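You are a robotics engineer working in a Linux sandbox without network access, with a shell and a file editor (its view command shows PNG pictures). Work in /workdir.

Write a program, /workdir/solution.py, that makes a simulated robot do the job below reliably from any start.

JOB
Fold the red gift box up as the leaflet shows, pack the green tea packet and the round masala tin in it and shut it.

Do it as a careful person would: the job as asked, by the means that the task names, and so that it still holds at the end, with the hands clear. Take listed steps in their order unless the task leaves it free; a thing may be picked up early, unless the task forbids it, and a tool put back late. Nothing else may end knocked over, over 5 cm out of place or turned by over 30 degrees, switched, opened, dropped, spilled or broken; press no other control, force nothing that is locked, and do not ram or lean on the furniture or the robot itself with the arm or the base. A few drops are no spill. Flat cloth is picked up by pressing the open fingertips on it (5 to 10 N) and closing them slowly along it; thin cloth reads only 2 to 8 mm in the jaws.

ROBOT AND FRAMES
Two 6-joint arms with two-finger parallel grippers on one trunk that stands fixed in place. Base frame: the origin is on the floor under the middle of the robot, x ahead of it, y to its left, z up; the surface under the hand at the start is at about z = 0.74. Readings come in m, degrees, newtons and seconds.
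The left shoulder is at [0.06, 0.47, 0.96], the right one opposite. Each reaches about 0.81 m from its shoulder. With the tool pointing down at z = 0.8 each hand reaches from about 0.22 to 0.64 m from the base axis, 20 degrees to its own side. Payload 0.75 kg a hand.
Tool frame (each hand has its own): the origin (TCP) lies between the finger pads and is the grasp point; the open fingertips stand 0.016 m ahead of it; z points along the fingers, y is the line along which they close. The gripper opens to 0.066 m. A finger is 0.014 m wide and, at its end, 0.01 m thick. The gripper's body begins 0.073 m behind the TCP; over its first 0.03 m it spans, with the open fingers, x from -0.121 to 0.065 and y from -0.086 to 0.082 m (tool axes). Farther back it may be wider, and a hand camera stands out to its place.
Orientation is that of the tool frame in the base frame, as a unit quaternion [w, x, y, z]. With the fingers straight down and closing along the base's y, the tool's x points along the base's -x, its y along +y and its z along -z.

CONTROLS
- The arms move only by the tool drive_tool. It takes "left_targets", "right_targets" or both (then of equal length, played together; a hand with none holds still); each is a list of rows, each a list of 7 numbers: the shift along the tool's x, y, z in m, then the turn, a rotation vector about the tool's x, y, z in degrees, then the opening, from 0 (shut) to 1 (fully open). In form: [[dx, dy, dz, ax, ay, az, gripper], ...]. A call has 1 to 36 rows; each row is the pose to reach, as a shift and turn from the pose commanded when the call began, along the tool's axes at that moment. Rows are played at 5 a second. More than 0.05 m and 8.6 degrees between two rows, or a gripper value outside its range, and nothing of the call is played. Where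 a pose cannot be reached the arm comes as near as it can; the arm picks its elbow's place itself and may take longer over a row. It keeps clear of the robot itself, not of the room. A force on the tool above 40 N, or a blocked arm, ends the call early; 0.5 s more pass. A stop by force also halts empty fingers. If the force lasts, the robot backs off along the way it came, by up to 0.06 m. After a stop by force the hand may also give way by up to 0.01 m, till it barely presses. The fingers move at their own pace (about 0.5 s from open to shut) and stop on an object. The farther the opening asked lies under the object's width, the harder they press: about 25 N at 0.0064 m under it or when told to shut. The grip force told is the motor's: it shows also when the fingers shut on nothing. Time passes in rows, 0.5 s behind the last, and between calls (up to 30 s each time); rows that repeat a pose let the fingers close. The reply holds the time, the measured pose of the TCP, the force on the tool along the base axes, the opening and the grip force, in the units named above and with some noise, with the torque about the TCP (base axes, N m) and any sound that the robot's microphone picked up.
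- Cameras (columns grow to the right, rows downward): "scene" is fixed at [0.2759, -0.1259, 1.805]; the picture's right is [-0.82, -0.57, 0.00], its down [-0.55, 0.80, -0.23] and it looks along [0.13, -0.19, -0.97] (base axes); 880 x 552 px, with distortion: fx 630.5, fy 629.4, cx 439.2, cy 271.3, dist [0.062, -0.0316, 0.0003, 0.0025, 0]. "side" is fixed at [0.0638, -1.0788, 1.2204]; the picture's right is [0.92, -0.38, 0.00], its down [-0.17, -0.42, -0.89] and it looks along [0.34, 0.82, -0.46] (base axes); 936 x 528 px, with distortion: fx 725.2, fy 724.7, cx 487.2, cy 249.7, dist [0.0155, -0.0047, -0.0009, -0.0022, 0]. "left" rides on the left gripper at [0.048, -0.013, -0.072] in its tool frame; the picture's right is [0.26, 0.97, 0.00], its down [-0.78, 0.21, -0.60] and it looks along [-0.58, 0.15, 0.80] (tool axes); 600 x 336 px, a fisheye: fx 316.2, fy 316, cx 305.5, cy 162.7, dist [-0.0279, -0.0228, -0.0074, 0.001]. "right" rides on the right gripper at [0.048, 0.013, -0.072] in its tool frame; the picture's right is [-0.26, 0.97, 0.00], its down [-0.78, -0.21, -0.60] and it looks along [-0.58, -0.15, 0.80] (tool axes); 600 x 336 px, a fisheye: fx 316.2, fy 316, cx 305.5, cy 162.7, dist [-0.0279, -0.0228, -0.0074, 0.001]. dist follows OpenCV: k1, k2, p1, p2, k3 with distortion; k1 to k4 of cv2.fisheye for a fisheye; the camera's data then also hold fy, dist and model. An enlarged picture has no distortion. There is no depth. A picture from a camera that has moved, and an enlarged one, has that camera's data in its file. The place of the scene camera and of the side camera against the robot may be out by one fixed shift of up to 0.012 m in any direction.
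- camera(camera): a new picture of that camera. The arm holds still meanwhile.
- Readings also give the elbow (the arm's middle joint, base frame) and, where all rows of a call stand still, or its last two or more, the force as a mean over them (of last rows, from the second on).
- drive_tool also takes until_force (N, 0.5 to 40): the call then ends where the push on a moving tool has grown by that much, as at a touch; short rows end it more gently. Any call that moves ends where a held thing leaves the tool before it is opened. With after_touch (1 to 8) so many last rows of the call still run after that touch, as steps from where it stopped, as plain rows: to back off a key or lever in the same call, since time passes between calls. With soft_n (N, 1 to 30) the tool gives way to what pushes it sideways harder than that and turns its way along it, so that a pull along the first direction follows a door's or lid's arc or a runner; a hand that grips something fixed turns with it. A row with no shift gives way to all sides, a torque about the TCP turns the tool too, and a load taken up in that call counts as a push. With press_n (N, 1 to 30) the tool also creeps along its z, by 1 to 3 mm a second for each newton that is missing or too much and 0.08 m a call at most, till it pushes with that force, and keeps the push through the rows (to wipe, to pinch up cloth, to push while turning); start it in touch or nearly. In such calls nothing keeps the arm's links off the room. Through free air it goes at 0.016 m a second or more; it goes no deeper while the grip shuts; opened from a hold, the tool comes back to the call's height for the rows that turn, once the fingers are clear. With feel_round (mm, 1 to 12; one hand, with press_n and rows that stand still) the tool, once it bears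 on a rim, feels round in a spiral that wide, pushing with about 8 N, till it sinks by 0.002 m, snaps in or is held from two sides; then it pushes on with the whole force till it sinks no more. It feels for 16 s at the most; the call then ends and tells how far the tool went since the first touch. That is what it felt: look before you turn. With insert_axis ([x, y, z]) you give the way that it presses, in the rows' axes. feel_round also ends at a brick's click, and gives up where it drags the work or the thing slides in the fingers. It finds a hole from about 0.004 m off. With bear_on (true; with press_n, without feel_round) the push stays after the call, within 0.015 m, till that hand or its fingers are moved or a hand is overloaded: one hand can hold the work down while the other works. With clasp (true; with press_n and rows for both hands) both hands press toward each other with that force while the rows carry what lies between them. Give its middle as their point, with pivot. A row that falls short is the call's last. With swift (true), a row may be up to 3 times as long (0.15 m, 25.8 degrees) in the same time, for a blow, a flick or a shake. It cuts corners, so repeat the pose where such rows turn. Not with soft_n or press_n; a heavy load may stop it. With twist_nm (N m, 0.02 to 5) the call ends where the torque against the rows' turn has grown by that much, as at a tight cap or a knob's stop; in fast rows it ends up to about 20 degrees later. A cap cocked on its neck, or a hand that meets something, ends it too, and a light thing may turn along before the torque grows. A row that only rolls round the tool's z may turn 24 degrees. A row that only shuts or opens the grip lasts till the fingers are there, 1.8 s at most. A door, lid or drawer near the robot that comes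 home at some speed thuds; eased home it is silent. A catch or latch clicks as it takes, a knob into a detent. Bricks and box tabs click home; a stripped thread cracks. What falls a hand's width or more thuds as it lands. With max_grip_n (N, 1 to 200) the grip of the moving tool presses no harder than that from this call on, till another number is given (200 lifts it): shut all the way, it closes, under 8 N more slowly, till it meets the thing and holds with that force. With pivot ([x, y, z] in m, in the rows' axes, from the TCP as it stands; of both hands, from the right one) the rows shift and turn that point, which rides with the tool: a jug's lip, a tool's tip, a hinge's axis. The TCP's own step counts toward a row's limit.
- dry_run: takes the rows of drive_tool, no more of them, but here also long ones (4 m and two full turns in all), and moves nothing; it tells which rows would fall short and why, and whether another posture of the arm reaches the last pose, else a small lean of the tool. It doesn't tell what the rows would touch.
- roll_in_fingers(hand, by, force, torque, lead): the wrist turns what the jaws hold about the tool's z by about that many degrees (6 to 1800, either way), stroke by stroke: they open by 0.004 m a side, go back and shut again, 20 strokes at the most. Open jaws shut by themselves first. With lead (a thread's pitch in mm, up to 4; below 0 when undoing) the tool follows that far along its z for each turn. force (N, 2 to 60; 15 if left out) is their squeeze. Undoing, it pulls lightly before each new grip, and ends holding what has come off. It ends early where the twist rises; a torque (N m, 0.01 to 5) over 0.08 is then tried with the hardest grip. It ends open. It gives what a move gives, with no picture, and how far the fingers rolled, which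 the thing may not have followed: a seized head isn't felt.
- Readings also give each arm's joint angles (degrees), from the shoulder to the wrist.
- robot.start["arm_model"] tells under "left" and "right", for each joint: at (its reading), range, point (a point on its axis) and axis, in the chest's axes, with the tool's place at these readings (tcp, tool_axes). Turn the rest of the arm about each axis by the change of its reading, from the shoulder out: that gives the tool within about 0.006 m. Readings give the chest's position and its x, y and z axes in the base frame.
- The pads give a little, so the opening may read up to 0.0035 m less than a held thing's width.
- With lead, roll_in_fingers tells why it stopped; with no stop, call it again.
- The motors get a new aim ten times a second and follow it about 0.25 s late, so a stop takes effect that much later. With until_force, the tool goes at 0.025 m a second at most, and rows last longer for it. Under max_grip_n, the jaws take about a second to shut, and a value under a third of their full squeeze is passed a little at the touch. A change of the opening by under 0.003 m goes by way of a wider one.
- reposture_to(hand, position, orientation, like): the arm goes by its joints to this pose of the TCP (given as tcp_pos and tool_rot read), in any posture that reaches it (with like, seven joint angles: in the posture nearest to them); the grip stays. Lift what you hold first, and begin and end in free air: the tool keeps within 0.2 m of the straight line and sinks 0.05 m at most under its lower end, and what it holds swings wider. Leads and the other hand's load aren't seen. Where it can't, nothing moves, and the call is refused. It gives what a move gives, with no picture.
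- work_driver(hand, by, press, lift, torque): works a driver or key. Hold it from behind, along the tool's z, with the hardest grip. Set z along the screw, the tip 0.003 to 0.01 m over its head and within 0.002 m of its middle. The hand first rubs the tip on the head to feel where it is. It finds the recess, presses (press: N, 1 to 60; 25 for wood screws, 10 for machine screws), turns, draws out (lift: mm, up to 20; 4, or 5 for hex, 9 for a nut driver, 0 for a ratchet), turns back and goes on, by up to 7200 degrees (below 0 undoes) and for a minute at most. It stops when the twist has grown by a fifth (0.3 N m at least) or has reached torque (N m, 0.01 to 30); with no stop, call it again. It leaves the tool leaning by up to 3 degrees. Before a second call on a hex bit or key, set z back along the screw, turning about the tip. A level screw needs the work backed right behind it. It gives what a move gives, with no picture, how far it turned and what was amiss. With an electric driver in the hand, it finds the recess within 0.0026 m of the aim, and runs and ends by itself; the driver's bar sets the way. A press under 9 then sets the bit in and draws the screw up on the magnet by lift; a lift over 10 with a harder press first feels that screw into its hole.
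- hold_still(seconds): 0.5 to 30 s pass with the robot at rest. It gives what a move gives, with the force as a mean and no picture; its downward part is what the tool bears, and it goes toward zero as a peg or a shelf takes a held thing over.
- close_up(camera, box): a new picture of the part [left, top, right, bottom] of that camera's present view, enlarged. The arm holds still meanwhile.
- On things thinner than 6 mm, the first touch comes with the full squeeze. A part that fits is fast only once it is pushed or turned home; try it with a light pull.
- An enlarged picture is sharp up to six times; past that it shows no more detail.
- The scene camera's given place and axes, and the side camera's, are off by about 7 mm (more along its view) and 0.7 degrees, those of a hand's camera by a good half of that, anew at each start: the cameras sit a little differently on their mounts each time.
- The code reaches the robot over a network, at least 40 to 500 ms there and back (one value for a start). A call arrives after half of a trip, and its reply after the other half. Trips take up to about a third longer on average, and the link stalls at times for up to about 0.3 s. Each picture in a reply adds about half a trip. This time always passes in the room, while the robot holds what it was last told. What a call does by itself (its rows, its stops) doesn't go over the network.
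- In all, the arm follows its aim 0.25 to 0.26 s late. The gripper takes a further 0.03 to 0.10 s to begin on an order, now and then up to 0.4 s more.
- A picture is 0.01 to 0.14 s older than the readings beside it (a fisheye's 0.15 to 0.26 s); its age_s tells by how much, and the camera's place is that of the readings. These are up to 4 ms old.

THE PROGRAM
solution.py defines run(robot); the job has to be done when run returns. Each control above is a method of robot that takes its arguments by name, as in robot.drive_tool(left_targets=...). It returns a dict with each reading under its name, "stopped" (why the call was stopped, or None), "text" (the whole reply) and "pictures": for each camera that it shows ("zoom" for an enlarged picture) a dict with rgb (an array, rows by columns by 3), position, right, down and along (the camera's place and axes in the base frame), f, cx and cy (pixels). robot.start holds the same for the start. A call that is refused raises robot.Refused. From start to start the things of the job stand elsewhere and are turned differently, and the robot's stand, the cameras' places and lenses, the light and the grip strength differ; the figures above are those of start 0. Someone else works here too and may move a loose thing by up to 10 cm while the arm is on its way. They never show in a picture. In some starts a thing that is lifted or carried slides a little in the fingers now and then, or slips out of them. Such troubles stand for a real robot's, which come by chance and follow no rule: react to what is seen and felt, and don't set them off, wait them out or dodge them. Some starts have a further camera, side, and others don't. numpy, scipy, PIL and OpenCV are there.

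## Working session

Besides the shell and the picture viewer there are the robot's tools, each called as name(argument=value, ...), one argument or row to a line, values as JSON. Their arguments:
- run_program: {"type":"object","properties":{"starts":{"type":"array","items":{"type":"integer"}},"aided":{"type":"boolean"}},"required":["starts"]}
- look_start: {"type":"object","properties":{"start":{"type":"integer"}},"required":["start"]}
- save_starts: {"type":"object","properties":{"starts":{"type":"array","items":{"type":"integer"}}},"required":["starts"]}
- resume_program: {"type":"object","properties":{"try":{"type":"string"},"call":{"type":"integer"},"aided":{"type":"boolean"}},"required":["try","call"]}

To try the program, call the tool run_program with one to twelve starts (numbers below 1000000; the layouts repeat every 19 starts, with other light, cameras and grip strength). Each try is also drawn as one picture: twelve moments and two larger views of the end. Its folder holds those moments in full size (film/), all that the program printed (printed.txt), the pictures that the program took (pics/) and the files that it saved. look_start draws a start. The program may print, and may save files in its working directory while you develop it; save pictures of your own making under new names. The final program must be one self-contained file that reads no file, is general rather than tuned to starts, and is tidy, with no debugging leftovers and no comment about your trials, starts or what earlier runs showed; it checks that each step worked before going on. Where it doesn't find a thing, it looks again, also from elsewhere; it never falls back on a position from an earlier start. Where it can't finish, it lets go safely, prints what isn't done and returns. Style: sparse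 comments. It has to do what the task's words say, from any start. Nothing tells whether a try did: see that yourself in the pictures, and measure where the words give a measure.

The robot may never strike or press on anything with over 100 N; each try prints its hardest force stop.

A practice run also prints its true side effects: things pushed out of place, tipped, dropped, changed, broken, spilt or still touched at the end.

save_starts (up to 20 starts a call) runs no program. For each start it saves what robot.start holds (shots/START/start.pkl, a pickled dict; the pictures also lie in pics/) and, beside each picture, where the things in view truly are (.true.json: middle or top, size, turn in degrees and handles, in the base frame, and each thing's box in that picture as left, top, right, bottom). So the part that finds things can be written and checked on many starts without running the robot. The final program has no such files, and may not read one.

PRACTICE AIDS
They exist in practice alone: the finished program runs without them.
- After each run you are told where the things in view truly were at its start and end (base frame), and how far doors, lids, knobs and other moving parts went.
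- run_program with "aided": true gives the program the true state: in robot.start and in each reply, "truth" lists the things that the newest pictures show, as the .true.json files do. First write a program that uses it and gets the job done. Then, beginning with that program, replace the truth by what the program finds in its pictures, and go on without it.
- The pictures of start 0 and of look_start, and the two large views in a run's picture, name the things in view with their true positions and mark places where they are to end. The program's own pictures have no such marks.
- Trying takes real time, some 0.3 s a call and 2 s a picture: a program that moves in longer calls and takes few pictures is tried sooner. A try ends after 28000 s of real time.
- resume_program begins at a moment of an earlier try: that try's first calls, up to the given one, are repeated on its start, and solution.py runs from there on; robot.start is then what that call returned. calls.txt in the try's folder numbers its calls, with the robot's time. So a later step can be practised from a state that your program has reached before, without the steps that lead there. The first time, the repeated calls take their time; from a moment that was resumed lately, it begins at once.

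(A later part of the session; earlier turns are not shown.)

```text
truly, parts that move: red gift box left back ear turns from 90 (shut) to 0 (open) degrees: 0 at the start, -10.8 to 143 on the way, 89.5 at the end; red gift box left outer wall turns from 90 (shut) to 0 (open) degrees: -0 at the start, -2.4 to 89.8 on the way, 89.5 at the end; red gift box back wall turns from 90 (shut) to 0 (open) degrees: -0 at the start, -0.2 to 145.7 on the way, 85.4 at the end; red gift box left wall top turns from 90 (shut) to 0 (open) degrees: -0 at the start, -1 to 97.2 on the way, 87.9 at the end; red gift box right front ear turns from 90 (shut) to 0 (open) degrees: -0 at the start, -26 to 150.7 on the way, 89.5 at the end; red gift box left inner wall turns from 90 (shut) to 0 (open) degrees: -0 at the start, -0.3 to 108.1 on the way, 91.4 at the end; red gift box left lid wing turns from 90 (shut) to 0 (open) degrees: 0 at the start, 0 to 1.5 on the way, 1.2 at the end; red gift box lid turns from 90 (shut) to 0 (open) degrees: -0 at the start, -0.2 to 1.3 on the way, -0.1 at the end

start 58: the program ran to its end; ended at 1671 s after 811 calls; force stops 0; side effects: none; picture: runs/088_start58/film.png
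truly, at the start (base frame, m): red gift box middle [0.402, -0.177, 0.747], turned -112.0 degrees; green tea packet middle [0.342, 0.217, 0.754], turned -12.0 degrees; red gift box inside top [0.405, -0.179, 0.748], turned -112.0 degrees; round masala tin middle [0.544, 0.171, 0.754], turned 52.0 degrees; red gift box right outer wall middle [0.359, -0.284, 0.747], turned to 0.0 degrees (shut 90.0, open 0.0); red gift box right front ear middle [0.284, -0.247, 0.747], turned to -0.0 degrees (shut 90.0, open 0.0); red gift box front wall middle [0.323, -0.146, 0.747], turned to 0.0 degrees (shut 90.0, open 0.0); red gift box right wall top middle [0.348, -0.313, 0.747], turned to -0.0 degrees (shut 90.0, open 0.0); red gift box right inner wall middle [0.337, -0.342, 0.747], turned to -0.0 degrees (shut 90.0, open 0.0); red gift box right back ear middle [0.439, -0.309, 0.747], turned to 0.0 degrees (shut 90.0, open 0.0); red gift box back wall middle [0.481, -0.209, 0.747], turned to -0.0 degrees (shut 90.0, open 0.0); grey work board middle [0.454, -0.11, 0.743], turned -90.0 degrees; red gift box left inner wall middle [0.467, -0.013, 0.747], turned to -0.0 degrees (shut 90.0, open 0.0); red gift box left front ear middle [0.364, -0.046, 0.747], turned to -0.0 degrees (shut 90.0, open 0.0); red gift box left outer wall middle [0.444, -0.071, 0.747], turned to 0.0 degrees (shut 90.0, open 0.0); red gift box left wall top middle [0.456, -0.041, 0.747], turned to -0.0 degrees (shut 90.0, open 0.0)
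truly, at the end (base frame, m): red gift box middle [0.395, -0.169, 0.747], turned -99.0 degrees; green tea packet middle [0.4, -0.146, 0.756], turned -9.0 degrees; red gift box inside top [0.399, -0.17, 0.748], turned -99.0 degrees; round masala tin middle [0.405, -0.212, 0.756], turned 108.0 degrees; red gift box right wall top middle [0.382, -0.252, 0.805], turned to 88.5 degrees (shut 90.0, open 0.0); red gift box right front ear middle [0.351, -0.247, 0.774], turned to 89.5 degrees (shut 90.0, open 0.0); red gift box right outer wall middle [0.382, -0.254, 0.776], turned to 89.5 degrees (shut 90.0, open 0.0); red gift box right inner wall middle [0.383, -0.249, 0.777], turned to 90.8 degrees (shut 90.0, open 0.0); red gift box right lid wing middle [0.389, -0.246, 0.781], turned to 91.0 degrees (shut 90.0, open 0.0); red gift box right back ear middle [0.416, -0.257, 0.776], turned to 89.5 degrees (shut 90.0, open 0.0); red gift box lid middle [0.401, -0.17, 0.803], turned to 97.0 degrees (shut 90.0, open 0.0); red gift box front wall middle [0.34, -0.16, 0.776], turned to 89.9 degrees (shut 90.0, open 0.0); red gift box tuck flap middle [0.344, -0.161, 0.775], turned to 82.0 degrees (shut 90.0, open 0.0); red gift box back wall middle [0.453, -0.178, 0.776], turned to 85.1 degrees (shut 90.0, open 0.0)
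truly, parts that move: red gift box right outer wall turns from 90 (shut) to 0 (open) degrees: 0 at the start, -0.1 to 90 on the way, 89.5 at the end; red gift box right front ear turns from 90 (shut) to 0 (open) degrees: -0 at the start, -26.5 to 151.1 on the way, 89.5 at the end; red gift box front wall turns from 90 (shut) to 0 (open) degrees: 0 at the start, -0.2 to 145.5 on the way, 89.9 at the end; red gift box right wall top turns from 90 (shut) to 0 (open) degrees: -0 at the start, -1.2 to 89.3 on the way, 88.5 at the end; red gift box right inner wall turns from 90 (shut) to 0 (open) degrees: -0 at the start, -0 to 107.6 on the way, 90.8 at the end; red gift box right back ear turns from 90 (shut) to 0 (open) degrees: 0 at the start, -25.6 to 150.3 on the way, 89.5 at the end; red gift box back wall turns from 90 (shut) to 0 (open) degrees: -0 at the start, -0.3 to 145.4 on the way, 85.1 at the end; red gift box left inner wall turns from 90 (shut) to 0 (open) degrees: -0 at the start, -0 to 107.7 on the way, 91.3 at the end

start 61: the program ran to its end; ended at 1111 s after 386 calls; force stops 0; side effects: none; picture: runs/088_start61/film.png
truly, at the start (base frame, m): red gift box middle [0.424, -0.071, 0.747], turned -140.0 degrees; green tea packet middle [0.298, 0.289, 0.754], turned -88.0 degrees; red gift box inside top [0.426, -0.074, 0.748], turned -140.0 degrees; round masala tin middle [0.539, 0.296, 0.754], turned 106.0 degrees; red gift box right front ear middle [0.287, -0.078, 0.747], turned to -0.0 degrees (shut 90.0, open 0.0); red gift box right outer wall middle [0.336, -0.146, 0.747], turned to 0.0 degrees (shut 90.0, open 0.0); red gift box right wall top middle [0.312, -0.166, 0.747], turned to -0.0 degrees (shut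 90.0, open 0.0); red gift box right inner wall middle [0.289, -0.186, 0.747], turned to -0.0 degrees (shut 90.0, open 0.0); red gift box front wall middle [0.369, -0.007, 0.747], turned to 0.0 degrees (shut 90.0, open 0.0); red gift box right back ear middle [0.396, -0.205, 0.747], turned to 0.0 degrees (shut 90.0, open 0.0); grey work board middle [0.453, -0.004, 0.743], turned -91.0 degrees; red gift box back wall middle [0.479, -0.136, 0.747], turned to -0.0 degrees (shut 90.0, open 0.0); red gift box left front ear middle [0.452, 0.062, 0.747], turned to -0.0 degrees (shut 90.0, open 0.0); red gift box left outer wall middle [0.511, 0.004, 0.747], turned to 0.0 degrees (shut 90.0, open 0.0); red gift box right lid wing middle [0.459, -0.265, 0.747], turned to 0.0 degrees (shut 90.0, open 0.0); red gift box left wall top middle [0.535, 0.024, 0.747], turned to -0.0 degrees (shut 90.0, open 0.0)
truly, at the end (base frame, m): red gift box middle [0.341, -0.173, 0.747], turned -95.0 degrees; green tea packet middle [0.298, 0.289, 0.754], turned -87.0 degrees; red gift box inside top [0.345, -0.174, 0.748], turned -95.0 degrees; round masala tin middle [0.539, 0.296, 0.754], turned 106.0 degrees; red gift box right lid wing middle [0.41, -0.279, 0.859], turned to 0.9 degrees (shut 90.0, open 0.0); red gift box right front ear middle [0.273, -0.276, 0.774], turned to 1.7 degrees (shut 90.0, open 0.0); red gift box right inner wall middle [0.326, -0.348, 0.758], turned to 21.2 degrees (shut 90.0, open 0.0); red gift box tuck flap middle [0.435, -0.181, 0.937], turned to 0.1 degrees (shut 90.0, open 0.0); red gift box right back ear middle [0.371, -0.261, 0.779], turned to 87.1 degrees (shut 90.0, open 0.0); red gift box right wall top middle [0.328, -0.319, 0.747], turned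 to 1.2 degrees (shut 90.0, open 0.0); red gift box lid middle [0.419, -0.18, 0.858], turned to 0.2 degrees (shut 90.0, open 0.0); red gift box right outer wall middle [0.331, -0.288, 0.747], turned to 0.0 degrees (shut 90.0, open 0.0); red gift box front wall middle [0.282, -0.168, 0.775], turned to 83.5 degrees (shut 90.0, open 0.0); red gift box back wall middle [0.402, -0.179, 0.776], turned to 78.4 degrees (shut 90.0, open 0.0); red gift box left lid wing middle [0.428, -0.081, 0.859], turned to 0.2 degrees (shut 90.0, open 0.0); red gift box left front ear middle [0.291, -0.06, 0.774], turned to -1.1 degrees (shut 90.0, open 0.0)
truly, parts that move: red gift box right front ear turns from 90 (shut) to 0 (open) degrees: -0 at the start, -26.6 to 65.1 on the way, 1.7 at the end; red gift box right outer wall turns from 90 (shut) to 0 (open) degrees: 0 at the start, -0.2 to 0.7 on the way, 0 at the end; red gift box right wall top turns from 90 (shut) to 0 (open) degrees: -0 at the start, -0 to 2.5 on the way, 1.2 at the end; red gift box right inner wall turns from 90 (shut) to 0 (open) degrees: -0 at the start, -0 to 46.3 on the way, 21.2 at the end; red gift box front wall turns from 90 (shut) to 0 (open) degrees: 0 at the start, 0 to 145.6 on the way, 83.5 at the end; red gift box right back ear turns from 90 (shut) to 0 (open) degrees: 0 at the start, -26.2 to 149 on the way, 87.1 at the end; red gift box back wall turns from 90 (shut) to 0 (open) degrees: -0 at the start, -0.4 to 145.6 on the way, 78.4 at the end; red gift box left front ear turns from 90 (shut) to 0 (open) degrees: -0 at the start, -10.8 to 0.2 on the way, -1.1 at the end

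start 63: the program ran to its end; ended at 1716 s after 808 calls; force stops 0; side effects: none; picture: runs/088_start63/film.png
truly, at the start (base frame, m): red gift box middle [0.413, -0.12, 0.747], turned 21.0 degrees; green tea packet middle [0.438, 0.198, 0.754], turned -87.0 degrees; red gift box inside top [0.411, -0.117, 0.748], turned 21.0 degrees; round masala tin middle [0.31, 0.322, 0.754], turned 73.0 degrees; red gift box tuck flap middle [0.325, 0.113, 0.747], turned to -0.0 degrees (shut 90.0, open 0.0); red gift box left back ear middle [0.282, -0.08, 0.747], turned to 0.0 degrees (shut 90.0, open 0.0); red gift box lid middle [0.354, 0.038, 0.747], turned to -0.0 degrees (shut 90.0, open 0.0); red gift box left lid wing middle [0.26, 0.005, 0.747], turned to 0.0 degrees (shut 90.0, open 0.0); red gift box left outer wall middle [0.305, -0.161, 0.747], turned to 0.0 degrees (shut 90.0, open 0.0); red gift box left wall top middle [0.276, -0.172, 0.747], turned to -0.0 degrees (shut 90.0, open 0.0); red gift box left inner wall middle [0.247, -0.182, 0.747], turned to -0.0 degrees (shut 90.0, open 0.0); red gift box right lid wing middle [0.446, 0.074, 0.747], turned to 0.0 degrees (shut 90.0, open 0.0); red gift box back wall middle [0.383, -0.041, 0.747], turned to -0.0 degrees (shut 90.0, open 0.0); grey work board middle [0.409, -0.08, 0.743], turned -90.0 degrees; red gift box left front ear middle [0.341, -0.236, 0.747], turned to -0.0 degrees (shut 90.0, open 0.0); red gift box front wall middle [0.442, -0.2, 0.747], turned to 0.0 degrees (shut 90.0, open 0.0)
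truly, at the end (base frame, m): red gift box middle [0.39, -0.166, 0.747], turned -91.0 degrees; green tea packet middle [0.395, -0.142, 0.756], turned -1.0 degrees; red gift box inside top [0.394, -0.166, 0.748], turned -91.0 degrees; round masala tin middle [0.404, -0.209, 0.756], turned -166.0 degrees; red gift box right wall top middle [0.388, -0.25, 0.805], turned to 88.4 degrees (shut 90.0, open 0.0); red gift box right front ear middle [0.357, -0.249, 0.774], turned to 89.5 degrees (shut 90.0, open 0.0); red gift box right outer wall middle [0.388, -0.252, 0.776], turned to 89.5 degrees (shut 90.0, open 0.0); red gift box right inner wall middle [0.388, -0.247, 0.777], turned to 90.9 degrees (shut 90.0, open 0.0); red gift box right lid wing middle [0.394, -0.242, 0.781], turned to 93.5 degrees (shut 90.0, open 0.0); red gift box right back ear middle [0.422, -0.25, 0.776], turned to 89.5 degrees (shut 90.0, open 0.0); red gift box lid middle [0.396, -0.166, 0.803], turned to 96.9 degrees (shut 90.0, open 0.0); red gift box front wall middle [0.334, -0.165, 0.776], turned to 90.0 degrees (shut 90.0, open 0.0); red gift box tuck flap middle [0.338, -0.165, 0.775], turned to 82.1 degrees (shut 90.0, open 0.0); red gift box back wall middle [0.448, -0.167, 0.776], turned to 85.2 degrees (shut 90.0, open 0.0)
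truly, parts that move: red gift box tuck flap turns from 90 (shut) to 0 (open) degrees: -0 at the start, -0 to 102.5 on the way, 82.1 at the end; red gift box left back ear turns from 90 (shut) to 0 (open) degrees: 0 at the start, -10.6 to 149.7 on the way, 89.5 at the end; red gift box lid turns from 90 (shut) to 0 (open) degrees: -0 at the start, -1.5 to 97 on the way, 96.9 at the end; red gift box left lid wing turns from 90 (shut) to 0 (open) degrees: 0 at the start, 0 to 159.4 on the way, 93.5 at the end; red gift box left outer wall turns from 90 (shut) to 0 (open) degrees: 0 at the start, -0.1 to 89.8 on the way, 89.5 at the end; red gift box left wall top turns from 90 (shut) to 0 (open) degrees: -0 at the start, -0.7 to 95.3 on the way, 88.3 at the end; red gift box left inner wall turns from 90 (shut) to 0 (open) degrees: -0 at the start, -0.1 to 107.9 on the way, 90.9 at the end; red gift box right lid wing turns from 90 (shut) to 0 (open) degrees: 0 at the start, 0 to 159.8 on the way, 93.5 at the end

start 64: the program ran to its end; ended at 641 s after 282 calls; force stops 0; side effects: none; picture: runs/088_start64/film.png
truly, at the start (base frame, m): red gift box middle [0.388, -0.01, 0.747], turned -141.0 degrees; green tea packet middle [0.297, 0.306, 0.754], turned -74.0 degrees; red gift box inside top [0.391, -0.013, 0.748], turned -141.0 degrees; round masala tin middle [0.416, 0.219, 0.754], turned 25.0 degrees; red gift box right front ear middle [0.252, -0.013, 0.747], turned to -0.0 degrees (shut 90.0, open 0.0); red gift box right outer wall middle [0.299, -0.082, 0.747], turned to 0.0 degrees (shut 90.0, open 0.0); red gift box right wall top middle [0.274, -0.102, 0.747], turned to -0.0 degrees (shut 90.0, open 0.0); red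 gift box left front ear middle [0.42, 0.123, 0.747], turned to -0.0 degrees (shut 90.0, open 0.0); red gift box right inner wall middle [0.25, -0.121, 0.747], turned to -0.0 degrees (shut 90.0, open 0.0); red gift box front wall middle [0.335, 0.056, 0.747], turned to 0.0 degrees (shut 90.0, open 0.0); red gift box right back ear middle [0.356, -0.143, 0.747], turned to 0.0 degrees (shut 90.0, open 0.0); grey work board middle [0.407, -0.082, 0.743], turned -90.0 degrees; red gift box back wall middle [0.441, -0.076, 0.747], turned to -0.0 degrees (shut 90.0, open 0.0); red gift box left inner wall middle [0.526, 0.101, 0.747], turned to -0.0 degrees (shut 90.0, open 0.0); red gift box left wall top middle [0.502, 0.082, 0.747], turned to -0.0 degrees (shut 90.0, open 0.0); red gift box left outer wall middle [0.477, 0.062, 0.747], turned to 0.0 degrees (shut 90.0, open 0.0)
truly, at the end (base frame, m): red gift box middle [0.36, -0.128, 0.747], turned -56.0 degrees; green tea packet middle [0.297, 0.306, 0.754], turned -74.0 degrees; red gift box inside top [0.364, -0.125, 0.748], turned -56.0 degrees; round masala tin middle [0.416, 0.219, 0.754], turned 25.0 degrees; red gift box right front ear middle [0.372, -0.25, 0.774], turned to -0.8 degrees (shut 90.0, open 0.0); red gift box right back ear middle [0.488, -0.168, 0.76], turned to 30.5 degrees (shut 90.0, open 0.0); red gift box right outer wall middle [0.425, -0.223, 0.747], turned to 0.4 degrees (shut 90.0, open 0.0); red gift box right wall top middle [0.442, -0.249, 0.747], turned to -0.0 degrees (shut 90.0, open 0.0); red gift box right inner wall middle [0.46, -0.274, 0.748], turned to -0.0 degrees (shut 90.0, open 0.0); red gift box front wall middle [0.312, -0.16, 0.776], turned to 85.4 degrees (shut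 90.0, open 0.0); red gift box back wall middle [0.431, -0.08, 0.747], turned to -0.0 degrees (shut 90.0, open 0.0); grey work board middle [0.407, -0.082, 0.743], turned -90.0 degrees; red gift box right lid wing middle [0.557, -0.114, 0.747], turned to 0.5 degrees (shut 90.0, open 0.0); red gift box lid middle [0.5, -0.033, 0.747], turned to 0.0 degrees (shut 90.0, open 0.0); red gift box left front ear middle [0.251, -0.071, 0.774], turned to -1.2 degrees (shut 90.0, open 0.0); red gift box left outer wall middle [0.296, -0.032, 0.747], turned to -0.0 degrees (shut 90.0, open 0.0)
truly, parts that move: red gift box right front ear turns from 90 (shut) to 0 (open) degrees: -0 at the start, -26.4 to 63 on the way, -0.8 at the end; red gift box right outer wall turns from 90 (shut) to 0 (open) degrees: 0 at the start, 0 to 0.4 on the way, 0.4 at the end; red gift box right wall top turns from 90 (shut) to 0 (open) degrees: -0 at the start, -0 to -0 on the way, -0 at the end; red gift box left front ear turns from 90 (shut) to 0 (open) degrees: -0 at the start, -9.6 to 0.6 on the way, -1.2 at the end; red gift box right inner wall turns from 90 (shut) to 0 (open) degrees: -0 at the start, -0 to -0 on the way, -0 at the end; red gift box front wall turns from 90 (shut) to 0 (open) degrees: 0 at the start, -0.3 to 145.6 on the way, 85.4 at the end; red gift box right back ear turns from 90 (shut) to 0 (open) degrees: 0 at the start, 0 to 61.4 on the way, 30.5 at the end; red gift box back wall turns from 90 (shut) to 0 (open) degrees: -0 at the start, -0.3 to 0.2 on the way, -0 at the end

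start 66: the program ran to its end; ended at 731 s after 306 calls; force stops 0; side effects: none; picture: runs/088_start66/film.png
truly, at the start (base frame, m): red gift box middle [0.329, -0.091, 0.747], turned -90.0 degrees; green tea packet middle [0.486, 0.255, 0.754], turned -151.0 degrees; red gift box inside top [0.333, -0.091, 0.748], turned -90.0 degrees; round masala tin middle [0.279, 0.3, 0.754], turned -100.0 degrees; red gift box back wall middle [0.414, -0.091, 0.747], turned to -0.0 degrees (shut 90.0, open 0.0); grey work board middle [0.402, -0.091, 0.743], turned -90.0 degrees; red gift box front wall middle [0.245, -0.09, 0.747], turned to 0.0 degrees (shut 90.0, open 0.0); red gift box left outer wall middle [0.33, 0.024, 0.747], turned to 0.0 degrees (shut 90.0, open 0.0); red gift box right outer wall middle [0.329, -0.206, 0.747], turned to 0.0 degrees (shut 90.0, open 0.0); red gift box left back ear middle [0.413, 0.017, 0.747], turned to 0.0 degrees (shut 90.0, open 0.0); red gift box right back ear middle [0.412, -0.199, 0.747], turned to 0.0 degrees (shut 90.0, open 0.0); red gift box left front ear middle [0.246, 0.018, 0.747], turned to -0.0 degrees (shut 90.0, open 0.0); red gift box left wall top middle [0.33, 0.055, 0.747], turned to -0.0 degrees (shut 90.0, open 0.0); red gift box right front ear middle [0.245, -0.199, 0.747], turned to -0.0 degrees (shut 90.0, open 0.0); red gift box right wall top middle [0.328, -0.237, 0.747], turned to -0.0 degrees (shut 90.0, open 0.0); red gift box lid middle [0.498, -0.092, 0.747], turned to -0.0 degrees (shut 90.0, open 0.0)
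truly, at the end (base frame, m): red gift box middle [0.361, -0.126, 0.747], turned -57.0 degrees; green tea packet middle [0.486, 0.256, 0.754], turned -151.0 degrees; red gift box inside top [0.365, -0.124, 0.748], turned -57.0 degrees; round masala tin middle [0.28, 0.301, 0.754], turned -100.0 degrees; red gift box right front ear middle [0.37, -0.249, 0.774], turned to -0.6 degrees (shut 90.0, open 0.0); red gift box right back ear middle [0.487, -0.169, 0.761], turned to 34.5 degrees (shut 90.0, open 0.0); red gift box right outer wall middle [0.423, -0.223, 0.747], turned to 0.6 degrees (shut 90.0, open 0.0); red gift box right wall top middle [0.44, -0.249, 0.748], turned to -0.0 degrees (shut 90.0, open 0.0); red gift box right inner wall middle [0.457, -0.275, 0.748], turned to -0.0 degrees (shut 90.0, open 0.0); red gift box front wall middle [0.312, -0.157, 0.776], turned to 85.3 degrees (shut 90.0, open 0.0); red gift box back wall middle [0.433, -0.08, 0.747], turned to -0.0 degrees (shut 90.0, open 0.0); grey work board middle [0.403, -0.09, 0.743], turned -90.0 degrees; red gift box right lid wing middle [0.558, -0.118, 0.747], turned to 0.8 degrees (shut 90.0, open 0.0); red gift box lid middle [0.504, -0.035, 0.747], turned to 0.0 degrees (shut 90.0, open 0.0); red gift box left front ear middle [0.254, -0.067, 0.774], turned to -1.2 degrees (shut 90.0, open 0.0); red gift box left back ear middle [0.374, 0.01, 0.747], turned to 0.9 degrees (shut 90.0, open 0.0)
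truly, parts that move: red gift box back wall turns from 90 (shut) to 0 (open) degrees: -0 at the start, -0.4 to 0.1 on the way, -0 at the end; red gift box front wall turns from 90 (shut) to 0 (open) degrees: 0 at the start, -0.8 to 145.2 on the way, 85.3 at the end; red gift box left outer wall turns from 90 (shut) to 0 (open) degrees: 0 at the start, -1 to 0.1 on the way, -0.1 at the end; red gift box right outer wall turns from 90 (shut) to 0 (open) degrees: 0 at the start, 0 to 0.6 on the way, 0.6 at the end; red gift box left back ear turns from 90 (shut) to 0 (open) degrees: 0 at the start, 0 to 0.9 on the way, 0.9 at the end; red gift box right back ear turns from 90 (shut) to 0 (open) degrees: 0 at the start, 0 to 67 on the way, 34.5 at the end; red gift box left front ear turns from 90 (shut) to 0 (open) degrees: -0 at the start, -8.8 to 0.3 on the way, -1.2 at the end; red gift box left wall top turns from 90 (shut) to 0 (open) degrees: -0 at the start, -0 to -0 on the way, 0 at the end

start 67: the program ran to its end; ended at 845 s after 425 calls; force stops 0; side effects: none; picture: runs/088_start67/film.png
truly, at the start (base frame, m): red gift box middle [0.303, -0.187, 0.747], turned -158.0 degrees; green tea packet middle [0.579, 0.129, 0.754], turned 48.0 degrees; red gift box inside top [0.305, -0.191, 0.748], turned -158.0 degrees; round masala tin middle [0.47, 0.064, 0.754], turned -68.0 degrees; red gift box back wall middle [0.335, -0.266, 0.747], turned to -0.0 degrees (shut 90.0, open 0.0); grey work board middle [0.371, -0.204, 0.743], turned -135.0 degrees; red gift box left back ear middle [0.435, -0.224, 0.747], turned to 0.0 degrees (shut 90.0, open 0.0); red gift box lid middle [0.367, -0.344, 0.747], turned to -0.0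 degrees (shut 90.0, open 0.0); red gift box left lid wing middle [0.459, -0.308, 0.747], turned to 0.0 degrees (shut 90.0, open 0.0); red gift box left outer wall middle [0.41, -0.144, 0.747], turned to 0.0 degrees (shut 90.0, open 0.0); red gift box right back ear middle [0.234, -0.305, 0.747], turned to 0.0 degrees (shut 90.0, open 0.0); red gift box left wall top middle [0.439, -0.133, 0.747], turned to -0.0 degrees (shut 90.0, open 0.0); red gift box right lid wing middle [0.275, -0.383, 0.747], turned to 0.0 degrees (shut 90.0, open 0.0); red gift box tuck flap middle [0.397, -0.419, 0.747], turned to -0.0 degrees (shut 90.0, open 0.0); red gift box left inner wall middle [0.468, -0.121, 0.747], turned to -0.0 degrees (shut 90.0, open 0.0); red gift box right outer wall middle [0.197, -0.23, 0.747], turned to 0.0 degrees (shut 90.0, open 0.0)
truly, at the end (base frame, m): red gift box middle [0.268, -0.222, 0.747], turned -175.0 degrees; green tea packet middle [0.579, 0.129, 0.754], turned 48.0 degrees; red gift box inside top [0.269, -0.226, 0.748], turned -175.0 degrees; round masala tin middle [0.418, 0.081, 0.754], turned -70.0 degrees; red gift box tuck flap middle [0.289, -0.471, 0.747], turned to 0.0 degrees (shut 90.0, open 0.0); red gift box lid middle [0.282, -0.39, 0.747], turned to 0.1 degrees (shut 90.0, open 0.0); red gift box left lid wing middle [0.381, -0.384, 0.747], turned to 0.1 degrees (shut 90.0, open 0.0); red gift box right lid wing middle [0.184, -0.4, 0.747], turned to 0.0 degrees (shut 90.0, open 0.0); red gift box back wall middle [0.275, -0.307, 0.747], turned to -0.1 degrees (shut 90.0, open 0.0); red gift box left back ear middle [0.383, -0.296, 0.747], turned to 0.0 degrees (shut 90.0, open 0.0); red gift box right back ear middle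 [0.168, -0.314, 0.747], turned to 0.0 degrees (shut 90.0, open 0.0); yellow napkin middle [0.344, -0.681, 0.754]; red gift box left outer wall middle [0.383, -0.212, 0.747], turned to 0.1 degrees (shut 90.0, open 0.0); grey work board middle [0.371, -0.205, 0.743], turned -135.0 degrees; red gift box right outer wall middle [0.154, -0.232, 0.747], turned to 0.1 degrees (shut 90.0, open 0.0); leaflet middle [0.639, -0.426, 0.873], turned -134.0 degrees
truly, parts that move: red gift box back wall turns from 90 (shut) to 0 (open) degrees: -0 at the start, -0.2 to -0 on the way, -0.1 at the end; red gift box left back ear turns from 90 (shut) to 0 (open) degrees: 0 at the start, 0 to 0 on the way, 0 at the end; red gift box lid turns from 90 (shut) to 0 (open) degrees: -0 at the start, -0 to 0.1 on the way, 0.1 at the end; red gift box left lid wing turns from 90 (shut) to 0 (open) degrees: 0 at the start, 0 to 0.1 on the way, 0.1 at the end; red gift box left outer wall turns from 90 (shut) to 0 (open) degrees: 0 at the start, -0.1 to 0.1 on the way, 0.1 at the end; red gift box right back ear turns from 90 (shut) to 0 (open) degrees: 0 at the start, 0 to 0 on the way, 0 at the end; red gift box left wall top turns from 90 (shut) to 0 (open) degrees: -0 at the start, -0.4 to -0 on the way, -0.3 at the end; red gift box right lid wing turns from 90 (shut) to 0 (open) degrees: 0 at the start, 0 to 0 on the way, 0 at the end
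Stopped: it didn't come out right. Not done: lifting an ear, the front wall, the back wall, creasing a side, a back ear, a front ear, the left side wall, the right side wall, packing the tin, making room for the tea, packing the tea, the left wing, the right wing, the tuck flap, shutting the lid.

start 68: the program ran to its end; ended at 594 s after 250 calls; force stops 0; side effects: none; picture: runs/088_start68/film.png
truly, at the start (base frame, m): red gift box middle [0.348, -0.203, 0.747], turned -70.0 degrees; green tea packet middle [0.442, 0.135, 0.754], turned 155.0 degrees; red gift box inside top [0.352, -0.201, 0.748], turned -70.0 degrees; round masala tin middle [0.287, 0.202, 0.754], turned -25.0 degrees; red gift box left inner wall middle [0.288, -0.036, 0.747], turned to -0.0 degrees (shut 90.0, open 0.0); red gift box front wall middle [0.268, -0.231, 0.747], turned to 0.0 degrees (shut 90.0, open 0.0); red gift box right outer wall middle [0.387, -0.311, 0.747], turned to 0.0 degrees (shut 90.0, open 0.0); red gift box left wall top middle [0.298, -0.065, 0.747], turned to -0.0 degrees (shut 90.0, open 0.0); red gift box back wall middle [0.428, -0.174, 0.747], turned to -0.0 degrees (shut 90.0, open 0.0); red gift box left back ear middle [0.39, -0.073, 0.747], turned to 0.0 degrees (shut 90.0, open 0.0); red gift box right front ear middle [0.306, -0.333, 0.747], turned to -0.0 degrees (shut 90.0, open 0.0); red gift box right wall top middle [0.397, -0.34, 0.747], turned to -0.0 degrees (shut 90.0, open 0.0); grey work board middle [0.406, -0.134, 0.743], turned -90.0 degrees; red gift box right back ear middle [0.463, -0.276, 0.747], turned to 0.0 degrees (shut 90.0, open 0.0); red gift box left outer wall middle [0.309, -0.094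, 0.747], turned to 0.0 degrees (shut 90.0, open 0.0); red gift box left lid wing middle [0.475, -0.052, 0.747], turned to 0.0 degrees (shut 90.0, open 0.0)
truly, at the end (base frame, m): red gift box middle [0.352, -0.133, 0.747], turned -55.0 degrees; green tea packet middle [0.442, 0.135, 0.754], turned 155.0 degrees; red gift box inside top [0.355, -0.131, 0.748], turned -55.0 degrees; round masala tin middle [0.287, 0.202, 0.754], turned -25.0 degrees; red gift box right front ear middle [0.367, -0.255, 0.774], turned to -0.1 degrees (shut 90.0, open 0.0); red gift box right wall top middle [0.436, -0.252, 0.748], turned to -0.0 degrees (shut 90.0, open 0.0); red gift box right outer wall middle [0.418, -0.227, 0.747], turned to 0.6 degrees (shut 90.0, open 0.0); red gift box right inner wall middle [0.454, -0.278, 0.748], turned to -0.0 degrees (shut 90.0, open 0.0); red gift box right back ear middle [0.482, -0.173, 0.747], turned to 0.8 degrees (shut 90.0, open 0.0); red gift box front wall middle [0.304, -0.167, 0.776], turned to 85.2 degrees (shut 90.0, open 0.0); grey work board middle [0.406, -0.134, 0.743], turned -90.0 degrees; red gift box back wall middle [0.421, -0.084, 0.747], turned to -0.0 degrees (shut 90.0, open 0.0); red gift box right lid wing middle [0.548, -0.115, 0.747], turned to 0.7 degrees (shut 90.0, open 0.0); red gift box lid middle [0.489, -0.035, 0.747], turned to 0.0 degrees (shut 90.0, open 0.0); red gift box left front ear middle [0.241, -0.079, 0.774], turned to -1.2 degrees (shut 90.0, open 0.0); red gift box left outer wall middle [0.285, -0.039, 0.747], turned to -0.1 degrees (shut 90.0, open 0.0)
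truly, parts that move: red gift box left inner wall turns from 90 (shut) to 0 (open) degrees: -0 at the start, -0 to -0 on the way, -0 at the end; red gift box front wall turns from 90 (shut) to 0 (open) degrees: 0 at the start, 0 to 145.1 on the way, 85.2 at the end; red gift box right outer wall turns from 90 (shut) to 0 (open) degrees: 0 at the start, 0 to 0.6 on the way, 0.6 at the end; red gift box left wall top turns from 90 (shut) to 0 (open) degrees: -0 at the start, -0 to 0.1 on the way, 0.1 at the end; red gift box back wall turns from 90 (shut) to 0 (open) degrees: -0 at the start, -0.3 to -0 on the way, -0 at the end; red gift box left back ear turns from 90 (shut) to 0 (open) degrees: 0 at the start, 0 to 0 on the way, 0 at the end; red gift box right front ear turns from 90 (shut) to 0 (open) degrees: -0 at the start, -24.6 to 67.2 on the way, -0.1 at the end; red gift box right wall top turns from 90 (shut) to 0 (open) degrees: -0 at the start, -0 to -0 on the way, -0 at the end

start 72: the program ran to its end; ended at 1977 s after 994 calls; force stops 0; side effects: none; picture: runs/088_start72/film.png
truly, at the start (base frame, m): red gift box middle [0.458, -0.163, 0.747], turned 153.0 degrees; green tea packet middle [0.392, 0.211, 0.754], turned 59.0 degrees; red gift box inside top [0.456, -0.166, 0.748], turned 153.0 degrees; round masala tin middle [0.31, 0.088, 0.754], turned 177.0 degrees; red gift box right back ear middle [0.323, -0.187, 0.747], turned to 0.0 degrees (shut 90.0, open 0.0); red gift box right wall top middle [0.328, -0.096, 0.747], turned to -0.0 degrees (shut 90.0, open 0.0); red gift box right outer wall middle [0.355, -0.11, 0.747], turned to 0.0 degrees (shut 90.0, open 0.0); red gift box right front ear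 middle [0.4, -0.039, 0.747], turned to -0.0 degrees (shut 90.0, open 0.0); red gift box right inner wall middle [0.3, -0.081, 0.747], turned to -0.0 degrees (shut 90.0, open 0.0); red gift box right lid wing middle [0.291, -0.269, 0.747], turned to 0.0 degrees (shut 90.0, open 0.0); red gift box back wall middle [0.418, -0.238, 0.747], turned to -0.0 degrees (shut 90.0, open 0.0); grey work board middle [0.453, -0.165, 0.743], turned -89.0 degrees; red gift box lid middle [0.38, -0.313, 0.747], turned to -0.0 degrees (shut 90.0, open 0.0); red gift box front wall middle [0.496, -0.088, 0.747], turned to 0.0 degrees (shut 90.0, open 0.0); red gift box tuck flap middle [0.343, -0.384, 0.747], turned to -0.0 degrees (shut 90.0, open 0.0); red gift box left back ear middle [0.515, -0.287, 0.747], turned to 0.0 degrees (shut 90.0, open 0.0)
truly, at the end (base frame, m): red gift box middle [0.652, -0.194, 0.747], turned -99.0 degrees; green tea packet middle [0.661, -0.17, 0.756], turned 171.0 degrees; red gift box inside top [0.656, -0.194, 0.748], turned -99.0 degrees; round masala tin middle [0.663, -0.239, 0.756], turned 75.0 degrees; red gift box tuck flap middle [0.599, -0.186, 0.866], turned to 46.5 degrees (shut 90.0, open 0.0); grey work board middle [0.453, -0.164, 0.743], turned -89.0 degrees; red gift box lid middle [0.668, -0.196, 0.838], turned to 57.1 degrees (shut 90.0, open 0.0); red gift box front wall middle [0.596, -0.185, 0.776], turned to 89.9 degrees (shut 90.0, open 0.0); red gift box left lid wing middle [0.665, -0.118, 0.821], turned to 92.8 degrees (shut 90.0, open 0.0); red gift box left wall top middle [0.664, -0.111, 0.805], turned to 89.9 degrees (shut 90.0, open 0.0); red gift box left front ear middle [0.633, -0.106, 0.774], turned to 89.5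 degrees (shut 90.0, open 0.0); red gift box right lid wing middle [0.642, -0.27, 0.821], turned to 92.3 degrees (shut 90.0, open 0.0); red gift box left inner wall middle [0.664, -0.114, 0.777], turned to 89.4 degrees (shut 90.0, open 0.0); red gift box right wall top middle [0.639, -0.277, 0.805], turned to 89.4 degrees (shut 90.0, open 0.0); red gift box left outer wall middle [0.665, -0.109, 0.776], turned to 89.5 degrees (shut 90.0, open 0.0); red gift box right front ear middle [0.608, -0.272, 0.774], turned to 89.5 degrees (shut 90.0, open 0.0)
truly, parts that move: red gift box right back ear turns from 90 (shut) to 0 (open) degrees: 0 at the start, -27.7 to 148.4 on the way, 89.5 at the end; red gift box right wall top turns from 90 (shut) to 0 (open) degrees: -0 at the start, -1.1 to 96.9 on the way, 89.4 at the end; red gift box right outer wall turns from 90 (shut) to 0 (open) degrees: 0 at the start, -0.1 to 90.4 on the way, 89.5 at the end; red gift box right front ear turns from 90 (shut) to 0 (open) degrees: -0 at the start, -26.9 to 151.9 on the way, 89.5 at the end; red gift box right inner wall turns from 90 (shut) to 0 (open) degrees: -0 at the start, -0.1 to 105.3 on the way, 89.9 at the end; red gift box right lid wing turns from 90 (shut) to 0 (open) degrees: 0 at the start, 0 to 158.5 on the way, 92.3 at the end; red gift box back wall turns from 90 (shut) to 0 (open) degrees: -0 at the start, -0.2 to 145.8 on the way, 85.9 at the end; red gift box lid turns from 90 (shut) to 0 (open) degrees: -0 at the start, -3.5 to 91 on the way, 57.1 at the end

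start 74: the program ran to its end; ended at 959 s after 337 calls; force stops 0; side effects: none; picture: runs/088_start74/film.png
truly, at the start (base frame, m): red gift box middle [0.391, -0.117, 0.747], turned -97.0 degrees; green tea packet middle [0.513, 0.208, 0.754], turned 26.0 degrees; red gift box inside top [0.395, -0.117, 0.748], turned -97.0 degrees; round masala tin middle [0.313, 0.237, 0.754], turned -161.0 degrees; red gift box left inner wall middle [0.411, 0.059, 0.747], turned to -0.0 degrees (shut 90.0, open 0.0); red gift box front wall middle [0.307, -0.107, 0.747], turned to 0.0 degrees (shut 90.0, open 0.0); red gift box right front ear middle [0.296, -0.215, 0.747], turned to -0.0 degrees (shut 90.0, open 0.0); red gift box left wall top middle [0.408, 0.028, 0.747], turned to -0.0 degrees (shut 90.0, open 0.0); red gift box right outer wall middle [0.378, -0.231, 0.747], turned to 0.0 degrees (shut 90.0, open 0.0); red gift box left front ear middle [0.32, 0.0, 0.747], turned to -0.0 degrees (shut 90.0, open 0.0); red gift box right wall top middle [0.374, -0.262, 0.747], turned to -0.0 degrees (shut 90.0, open 0.0); red gift box left outer wall middle [0.404, -0.003, 0.747], turned to 0.0 degrees (shut 90.0, open 0.0); red gift box back wall middle [0.476, -0.127, 0.747], turned to -0.0 degrees (shut 90.0, open 0.0); red gift box right inner wall middle [0.371, -0.293, 0.747], turned to -0.0 degrees (shut 90.0, open 0.0); red gift box right back ear middle [0.462, -0.234, 0.747], turned to 0.0 degrees (shut 90.0, open 0.0); grey work board middle [0.457, -0.032, 0.743], turned -90.0 degrees
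truly, at the end (base frame, m): red gift box middle [0.343, -0.175, 0.747], turned -93.0 degrees; green tea packet middle [0.513, 0.208, 0.754], turned 26.0 degrees; red gift box inside top [0.347, -0.176, 0.748], turned -93.0 degrees; round masala tin middle [0.313, 0.237, 0.754], turned -161.0 degrees; red gift box right lid wing middle [0.414, -0.278, 0.86], turned to 1.0 degrees (shut 90.0, open 0.0); red gift box tuck flap middle [0.433, -0.179, 0.938], turned to -0.0 degrees (shut 90.0, open 0.0); red gift box right back ear middle [0.376, -0.262, 0.778], turned to 87.1 degrees (shut 90.0, open 0.0); red gift box right front ear middle [0.28, -0.281, 0.774], turned to 2.3 degrees (shut 90.0, open 0.0); red gift box lid middle [0.419, -0.179, 0.858], turned to 0.4 degrees (shut 90.0, open 0.0); red gift box right inner wall middle [0.335, -0.35, 0.758], turned to 20.9 degrees (shut 90.0, open 0.0); red gift box right outer wall middle [0.337, -0.29, 0.747], turned to 0.0 degrees (shut 90.0, open 0.0); red gift box right wall top middle [0.336, -0.322, 0.747], turned to 1.2 degrees (shut 90.0, open 0.0); red gift box front wall middle [0.284, -0.173, 0.775], turned to 84.3 degrees (shut 90.0, open 0.0); red gift box back wall middle [0.404, -0.178, 0.776], turned to 79.5 degrees (shut 90.0, open 0.0); red gift box left lid wing middle [0.424, -0.08, 0.86], turned to 0.2 degrees (shut 90.0, open 0.0); red gift box left front ear middle [0.289, -0.065, 0.774], turned to -1.1 degrees (shut 90.0, open 0.0)
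truly, parts that move: red gift box left inner wall turns from 90 (shut) to 0 (open) degrees: -0 at the start, -0 to -0 on the way, 0 at the end; red gift box front wall turns from 90 (shut) to 0 (open) degrees: 0 at the start, 0 to 145.2 on the way, 84.3 at the end; red gift box right front ear turns from 90 (shut) to 0 (open) degrees: -0 at the start, -25.8 to 63.7 on the way, 2.3 at the end; red gift box left wall top turns from 90 (shut) to 0 (open) degrees: -0 at the start, -0 to 0.6 on the way, 0.6 at the end; red gift box right outer wall turns from 90 (shut) to 0 (open) degrees: 0 at the start, -0.2 to 0.7 on the way, 0 at the end; red gift box left front ear turns from 90 (shut) to 0 (open) degrees: -0 at the start, -10.3 to -0 on the way, -1.1 at the end; red gift box right wall top turns from 90 (shut) to 0 (open) degrees: -0 at the start, -0 to 1.8 on the way, 1.2 at the end; red gift box left outer wall turns from 90 (shut) to 0 (open) degrees: 0 at the start, -0.2 to 0.1 on the way, -0 at the end
```

```bash
cd /workdir; python3 sm.py 088 | cut -c1-900; cat mockB.txt | cut -c1-200 | head -40
```

```text
start50 cal16 [1] [2] cal28 [3] L L [4] S L off-4,5,-1 L [5] S L L L [6] <244 the box can't be slid to a place where the ha> L <250 the box can't be slid to a place where the ha> L <256 the box can't be slid to a place where the ha> L <262 the box can't be slid to a place where the ha> L <268 the box can't be slid to a place where the ha> L <274 the box can't be slid to a place where the ha> L <280 the box can't be slid to a place where the ha> L <286 the box can't be slid to a place where the ha> HALT END 286 t894 f85 b84 be+4 be--11
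start51 cal16 [1] t109:0.30 [2] cal28 [3] L L [4] S L off-6,9,-1 L [5] t231:0.00 S L L L [6] S L L [7] L [8] L [9] S L L [10] L [11] L [12] L L "519 heard: click, click" L [13] L t534:0.01 S L L L STOP604 "610 heard: click, click" L [14] t620:0.05 S L L [15] L [16] L [17] L [18] S L L [19] S L L [20] L END 847 t1711 f90 b87 l96 t84 fe+90 be+90 w+93 o+90 r+88 i+92 fe-90 be-90 w-90 o-90 r-88 i-91
start57 cal16 [1] t92:0.14 t109:0.15 t109:0.01 [2] cal28 [3] L L L [4] S L off-4,5,-3 L [5] t258:0.08 t262:0.16 t263:0.15 t263:0.14 t264:0.15 t264:0.16 t265:0.15 t268:0.14 t273:0.04 t279:0.01 S L L L [6] t340:0.02 t340:0.07 t345:0.16 t346:0.15 t346:0.14 t347:0.15 t347:0.16 t348:0.16 t351:0.13 t355:0.04 S L L [7] L [8] L [9] S L L [10] L [11] L [12] L L "608 heard: click, click" L [13] L S L L L "697 heard: click, click" L [14] t710:0.02 t710:0.03 t714:0.16 t715:0.15 t715:0.13 t716:0.15 t716:0.16 t717:0.16 t721:0.18 t727:0.12 S L t754:0.16 t757:0.15 t758:0.15 t758:0.13 t759:0.15 t759:0.16 t760:0.15 t764:0.19 t770:0.12 t779:0.01 t779:0.03 <779 no hand reaches the round masala tin> L t784:0.04 <784 no hand reaches the round masala tin> L t789:0.04 <789 no hand reaches the round masala tin> L t794:0.03 <794 no hand reaches the round masala tin> L t799:0.03 <799 no hand reaches the round masa
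start58 cal16 [1] [2] cal28 [3] L L [4] S L off-6,6,-0 L [5] S L L L [6] S L L [7] L [8] L [9] S L L [10] L [11] L [12] L L "465 heard: click, click" L [13] L S L L L STOP552 STOP553 "558 heard: click, click" L [14] S L L [15] L [16] L [17] L [18] L [19] S L L [20] L END 811 t1671 f90 b85 l97 t82 fe+90 be+90 w+91 o+90 r+88 i+91 fe-90 be-90 w-94 o-90 r-88 i-91
start61 cal16 [1] [2] cal28 [3] S L off10,8,-3 L <167 the right hand can't reach> STOP168 L [4] S L off-0,7,-0 L L L [5] S L L [6] L [7] L [8] L <350 the box can't be slid to a place where the ha> L <356 the box can't be slid to a place where the ha> L <362 the box can't be slid to a place where the ha> L <368 the box can't be slid to a place where the ha> L <374 the box can't be slid to a place where the ha> L <380 the box can't be slid to a place where the ha> L <386 the box can't be slid to a place where the ha> HALT END 386 t1092 f84 b78 fe+2 be+87 i+21
start63 cal16 [1] [2] cal28 [3] L L [4] S L off5,5,0 L [5] S L L L [6] L [7] S L L [8] L [9] S L L [10] L [11] L [12] L L "490 heard: click, click" L [13] L S L L L "578 heard: click, click" L [14] S L L [15] L [16] L [17] L [18] S L L [19] S L L [20] L END 808 t1716 f90 b85 l97 t82 fe+90 be+90 w+94 o+90 r+88 i+91 fe-90 be-90 w-94 o-90 r-88 i-91
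start64 cal16 [1] [2] cal28 [3] S L L [4] S L off-1,7,1 S L L L L [5] <247 the box can't be slid to a place where the ha> L <252 the box can't be slid to a place where the ha> L <257 the box can't be slid to a place where the ha> L <262 the box can't be slid to a place where the ha> L <267 the box can't be slid to a place where the ha> L <272 the box can't be slid to a place where the ha> L <277 the box can't be slid to a place where the ha> L <282 the box can't be slid to a place where the ha> HALT END 282 t638 f85 be+30
start66 cal16 [1] [2] cal28 [3] L L [4] S L L L L L [5] <271 the box can't be slid to a place where the ha> L <276 the box can't be slid to a place where the ha> L <281 the box can't be slid to a place where the ha> L <286 the box can't be slid to a place where the ha> L <291 the box can't be slid to a place where the ha> L <296 the box can't be slid to a place where the ha> L <301 the box can't be slid to a place where the ha> L <306 the box can't be slid to a place where the ha> HALT END 306 t727 f85 be+34
start67 cal16 [1] <82 the round masala tin is not in the hand> L [2] cal28 [3] S L L L L L L L L S L L L L END 425 t844 fe-2
start68 cal16 [1] [2] cal28 [3] L L L [4] S L off-7,4,-1 L [5] <215 the box can't be slid to a place where the ha> L <220 the box can't be slid to a place where the ha> L <225 the box can't be slid to a place where the ha> L <230 the box can't be slid to a place where the ha> L <235 the box can't be slid to a place where the ha> L <240 the box can't be slid to a place where the ha> L <245 the box can't be slid to a place where the ha> L <250 the box can't be slid to a place where the ha> HALT END 250 t592 f85
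start72 cal16 [1] [2] cal28 [3] S L off-5,-12,4 L t153:0.05 S L off2,-10,0 L [4] t192:0.02 S L L [5] S L STOP259 STOP260 L L L [6] S L L [7] REFUSED359 <359 it found no way there; nothing moved> L L [8] L [9] S L L [10] L [11] L [12] L L "555 heard: click, click" L [13] L S L L L "643 heard: click, click" L [14] S L L [15] L t709:0.02 [16] S L L [17] L [18] S L L [19] S L L [20] L NOHOLD902 NOHOLD902 NOHOLD913 NOHOLD920 NOHOLD920 L NOHOLD934 <934 the box has moved> L NOHOLD942 <942 the box has moved> NOHOLD950 NOHOLD950 L NOHOLD960 <960 the box has moved> L <967 the right hand doesn't reach the box> L <983 the right hand can't reach> L <989 the right hand doesn't reach the box> L <993 the right hand doesn't reach the box> HALT END 993 t1976 f90 b86 l57 t46 fe+90 be+90 w+92 o+90 r+89 i+90 fe-90 be-90 w-93 o-90 r-90 i-89
start74 cal16 [1] [2] cal28 [3] L [4] S L off-6,5,0 L [5] S L L L [6] L [7] L [8] L <295 the box can't be slid to a place where the ha> L <301 the box can't be slid to a place where the ha> L <307 the box can't be slid to a place where the ha> L <313 the box can't be slid to a place where the ha> L <319 the box can't be slid to a place where the ha> L <325 the box can't be slid to a place where the ha> L <331 the box can't be slid to a place where the ha> L <337 the box can't be slid to a place where the ha> HALT END 337 t941 f84 b80 fe+2 be+87 i+21
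LAYOUT 1
  total sim 1334 calls 401 cpu 118
LAYOUT 2
   raise_wall back sim 17 cpu 105 
 TROUBLE the box can't be slid to a place where the hands reach it ['raise_wall', 'bring', 'plan', 'plan_station'] L
 TROUBLE the box can't be slid to a place where the hands reach it ['raise_wall', 'bring', 'plan', 'plan_station'] L
 TROUBLE the box can't be slid to a place where the hands reach it ['raise_wall', 'bring', 'plan', 'plan_station'] L
 TROUBLE the box can't be slid to a place where the hands reach it ['raise_wall', 'bring', 'plan', 'plan_station'] L
 TROUBLE the box can't be slid to a place where the hands reach it ['raise_wall', 'bring', 'plan', 'plan_station']
Stopped: the box can't be slid to a place where the hands reach it. Not done: the back wall, creasing a side, a back ear, a front ear, the left side wall, the right side wall, packing the tin, making 
  total sim 276 calls 91 cpu 128
LAYOUT 3
   pack green tea packet sim 19 cpu 13 
 TROUBLE no hand reaches the green tea packet ['pack', 'set_aside', 'get_at'] L
 TROUBLE no hand reaches the green tea packet ['pack', 'set_aside', 'get_at'] L
 TROUBLE no hand reaches the green tea packet ['pack', 'set_aside', 'get_at'] L
 TROUBLE no hand reaches the green tea packet ['pack', 'set_aside', 'get_at'] L
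 TROUBLE no hand reaches the green tea packet ['pack', 'set_aside', 'get_at']
Stopped: no hand reaches the green tea packet. Not done: packing the tea, the left wing, the right wing, the tuck flap, shutting the lid.
  total sim 1064 calls 321 cpu 95
LAYOUT 4
  total sim 1332 calls 397 cpu 103
LAYOUT 5
   raise_wall back sim 17 cpu 131 
 TROUBLE the box can't be slid to a place where the hands reach it ['raise_wall', 'bring', 'plan', 'plan_station'] L
 TROUBLE the box can't be slid to a place where the hands reach it ['raise_wall', 'bring', 'plan', 'plan_station'] L
 TROUBLE the box can't be slid to a place where the hands reach it ['raise_wall', 'bring', 'plan', 'plan_station'] L
 TROUBLE the box can't be slid to a place where the hands reach it ['raise_wall', 'bring', 'plan', 'plan_station'] L
 TROUBLE the box can't be slid to a place where the hands reach it ['raise_wall', 'bring', 'plan', 'plan_station']
Stopped: the box can't be slid to a place where the hands reach it. Not done: the back wall, creasing a side, a back ear, a front ear, the left side wall, the right side wall, packing the tin, making 
  total sim 276 calls 91 cpu 148
LAYOUT 6
  total sim 1320 calls 400 cpu 110
LAYOUT 7
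   raise_wall back sim 17 cpu 132 
 TROUBLE the box can't be slid to a place where the hands reach it ['raise_wall', 'bring', 'plan', 'plan_station'] L
 TROUBLE the box can't be slid to a place where the hands reach it ['raise_wall', 'bring', 'plan', 'plan_station'] L
 TROUBLE the box can't be slid to a place where the hands reach it ['raise_wall', 'bring', 'plan', 'plan_station'] L
 TROUBLE the box can't be slid to a place where the hands reach it ['raise_wall', 'bring', 'plan', 'plan_station'] L
 TROUBLE the box can't be slid to a place where the hands reach it ['raise_wall', 'bring', 'plan', 'plan_station']
```

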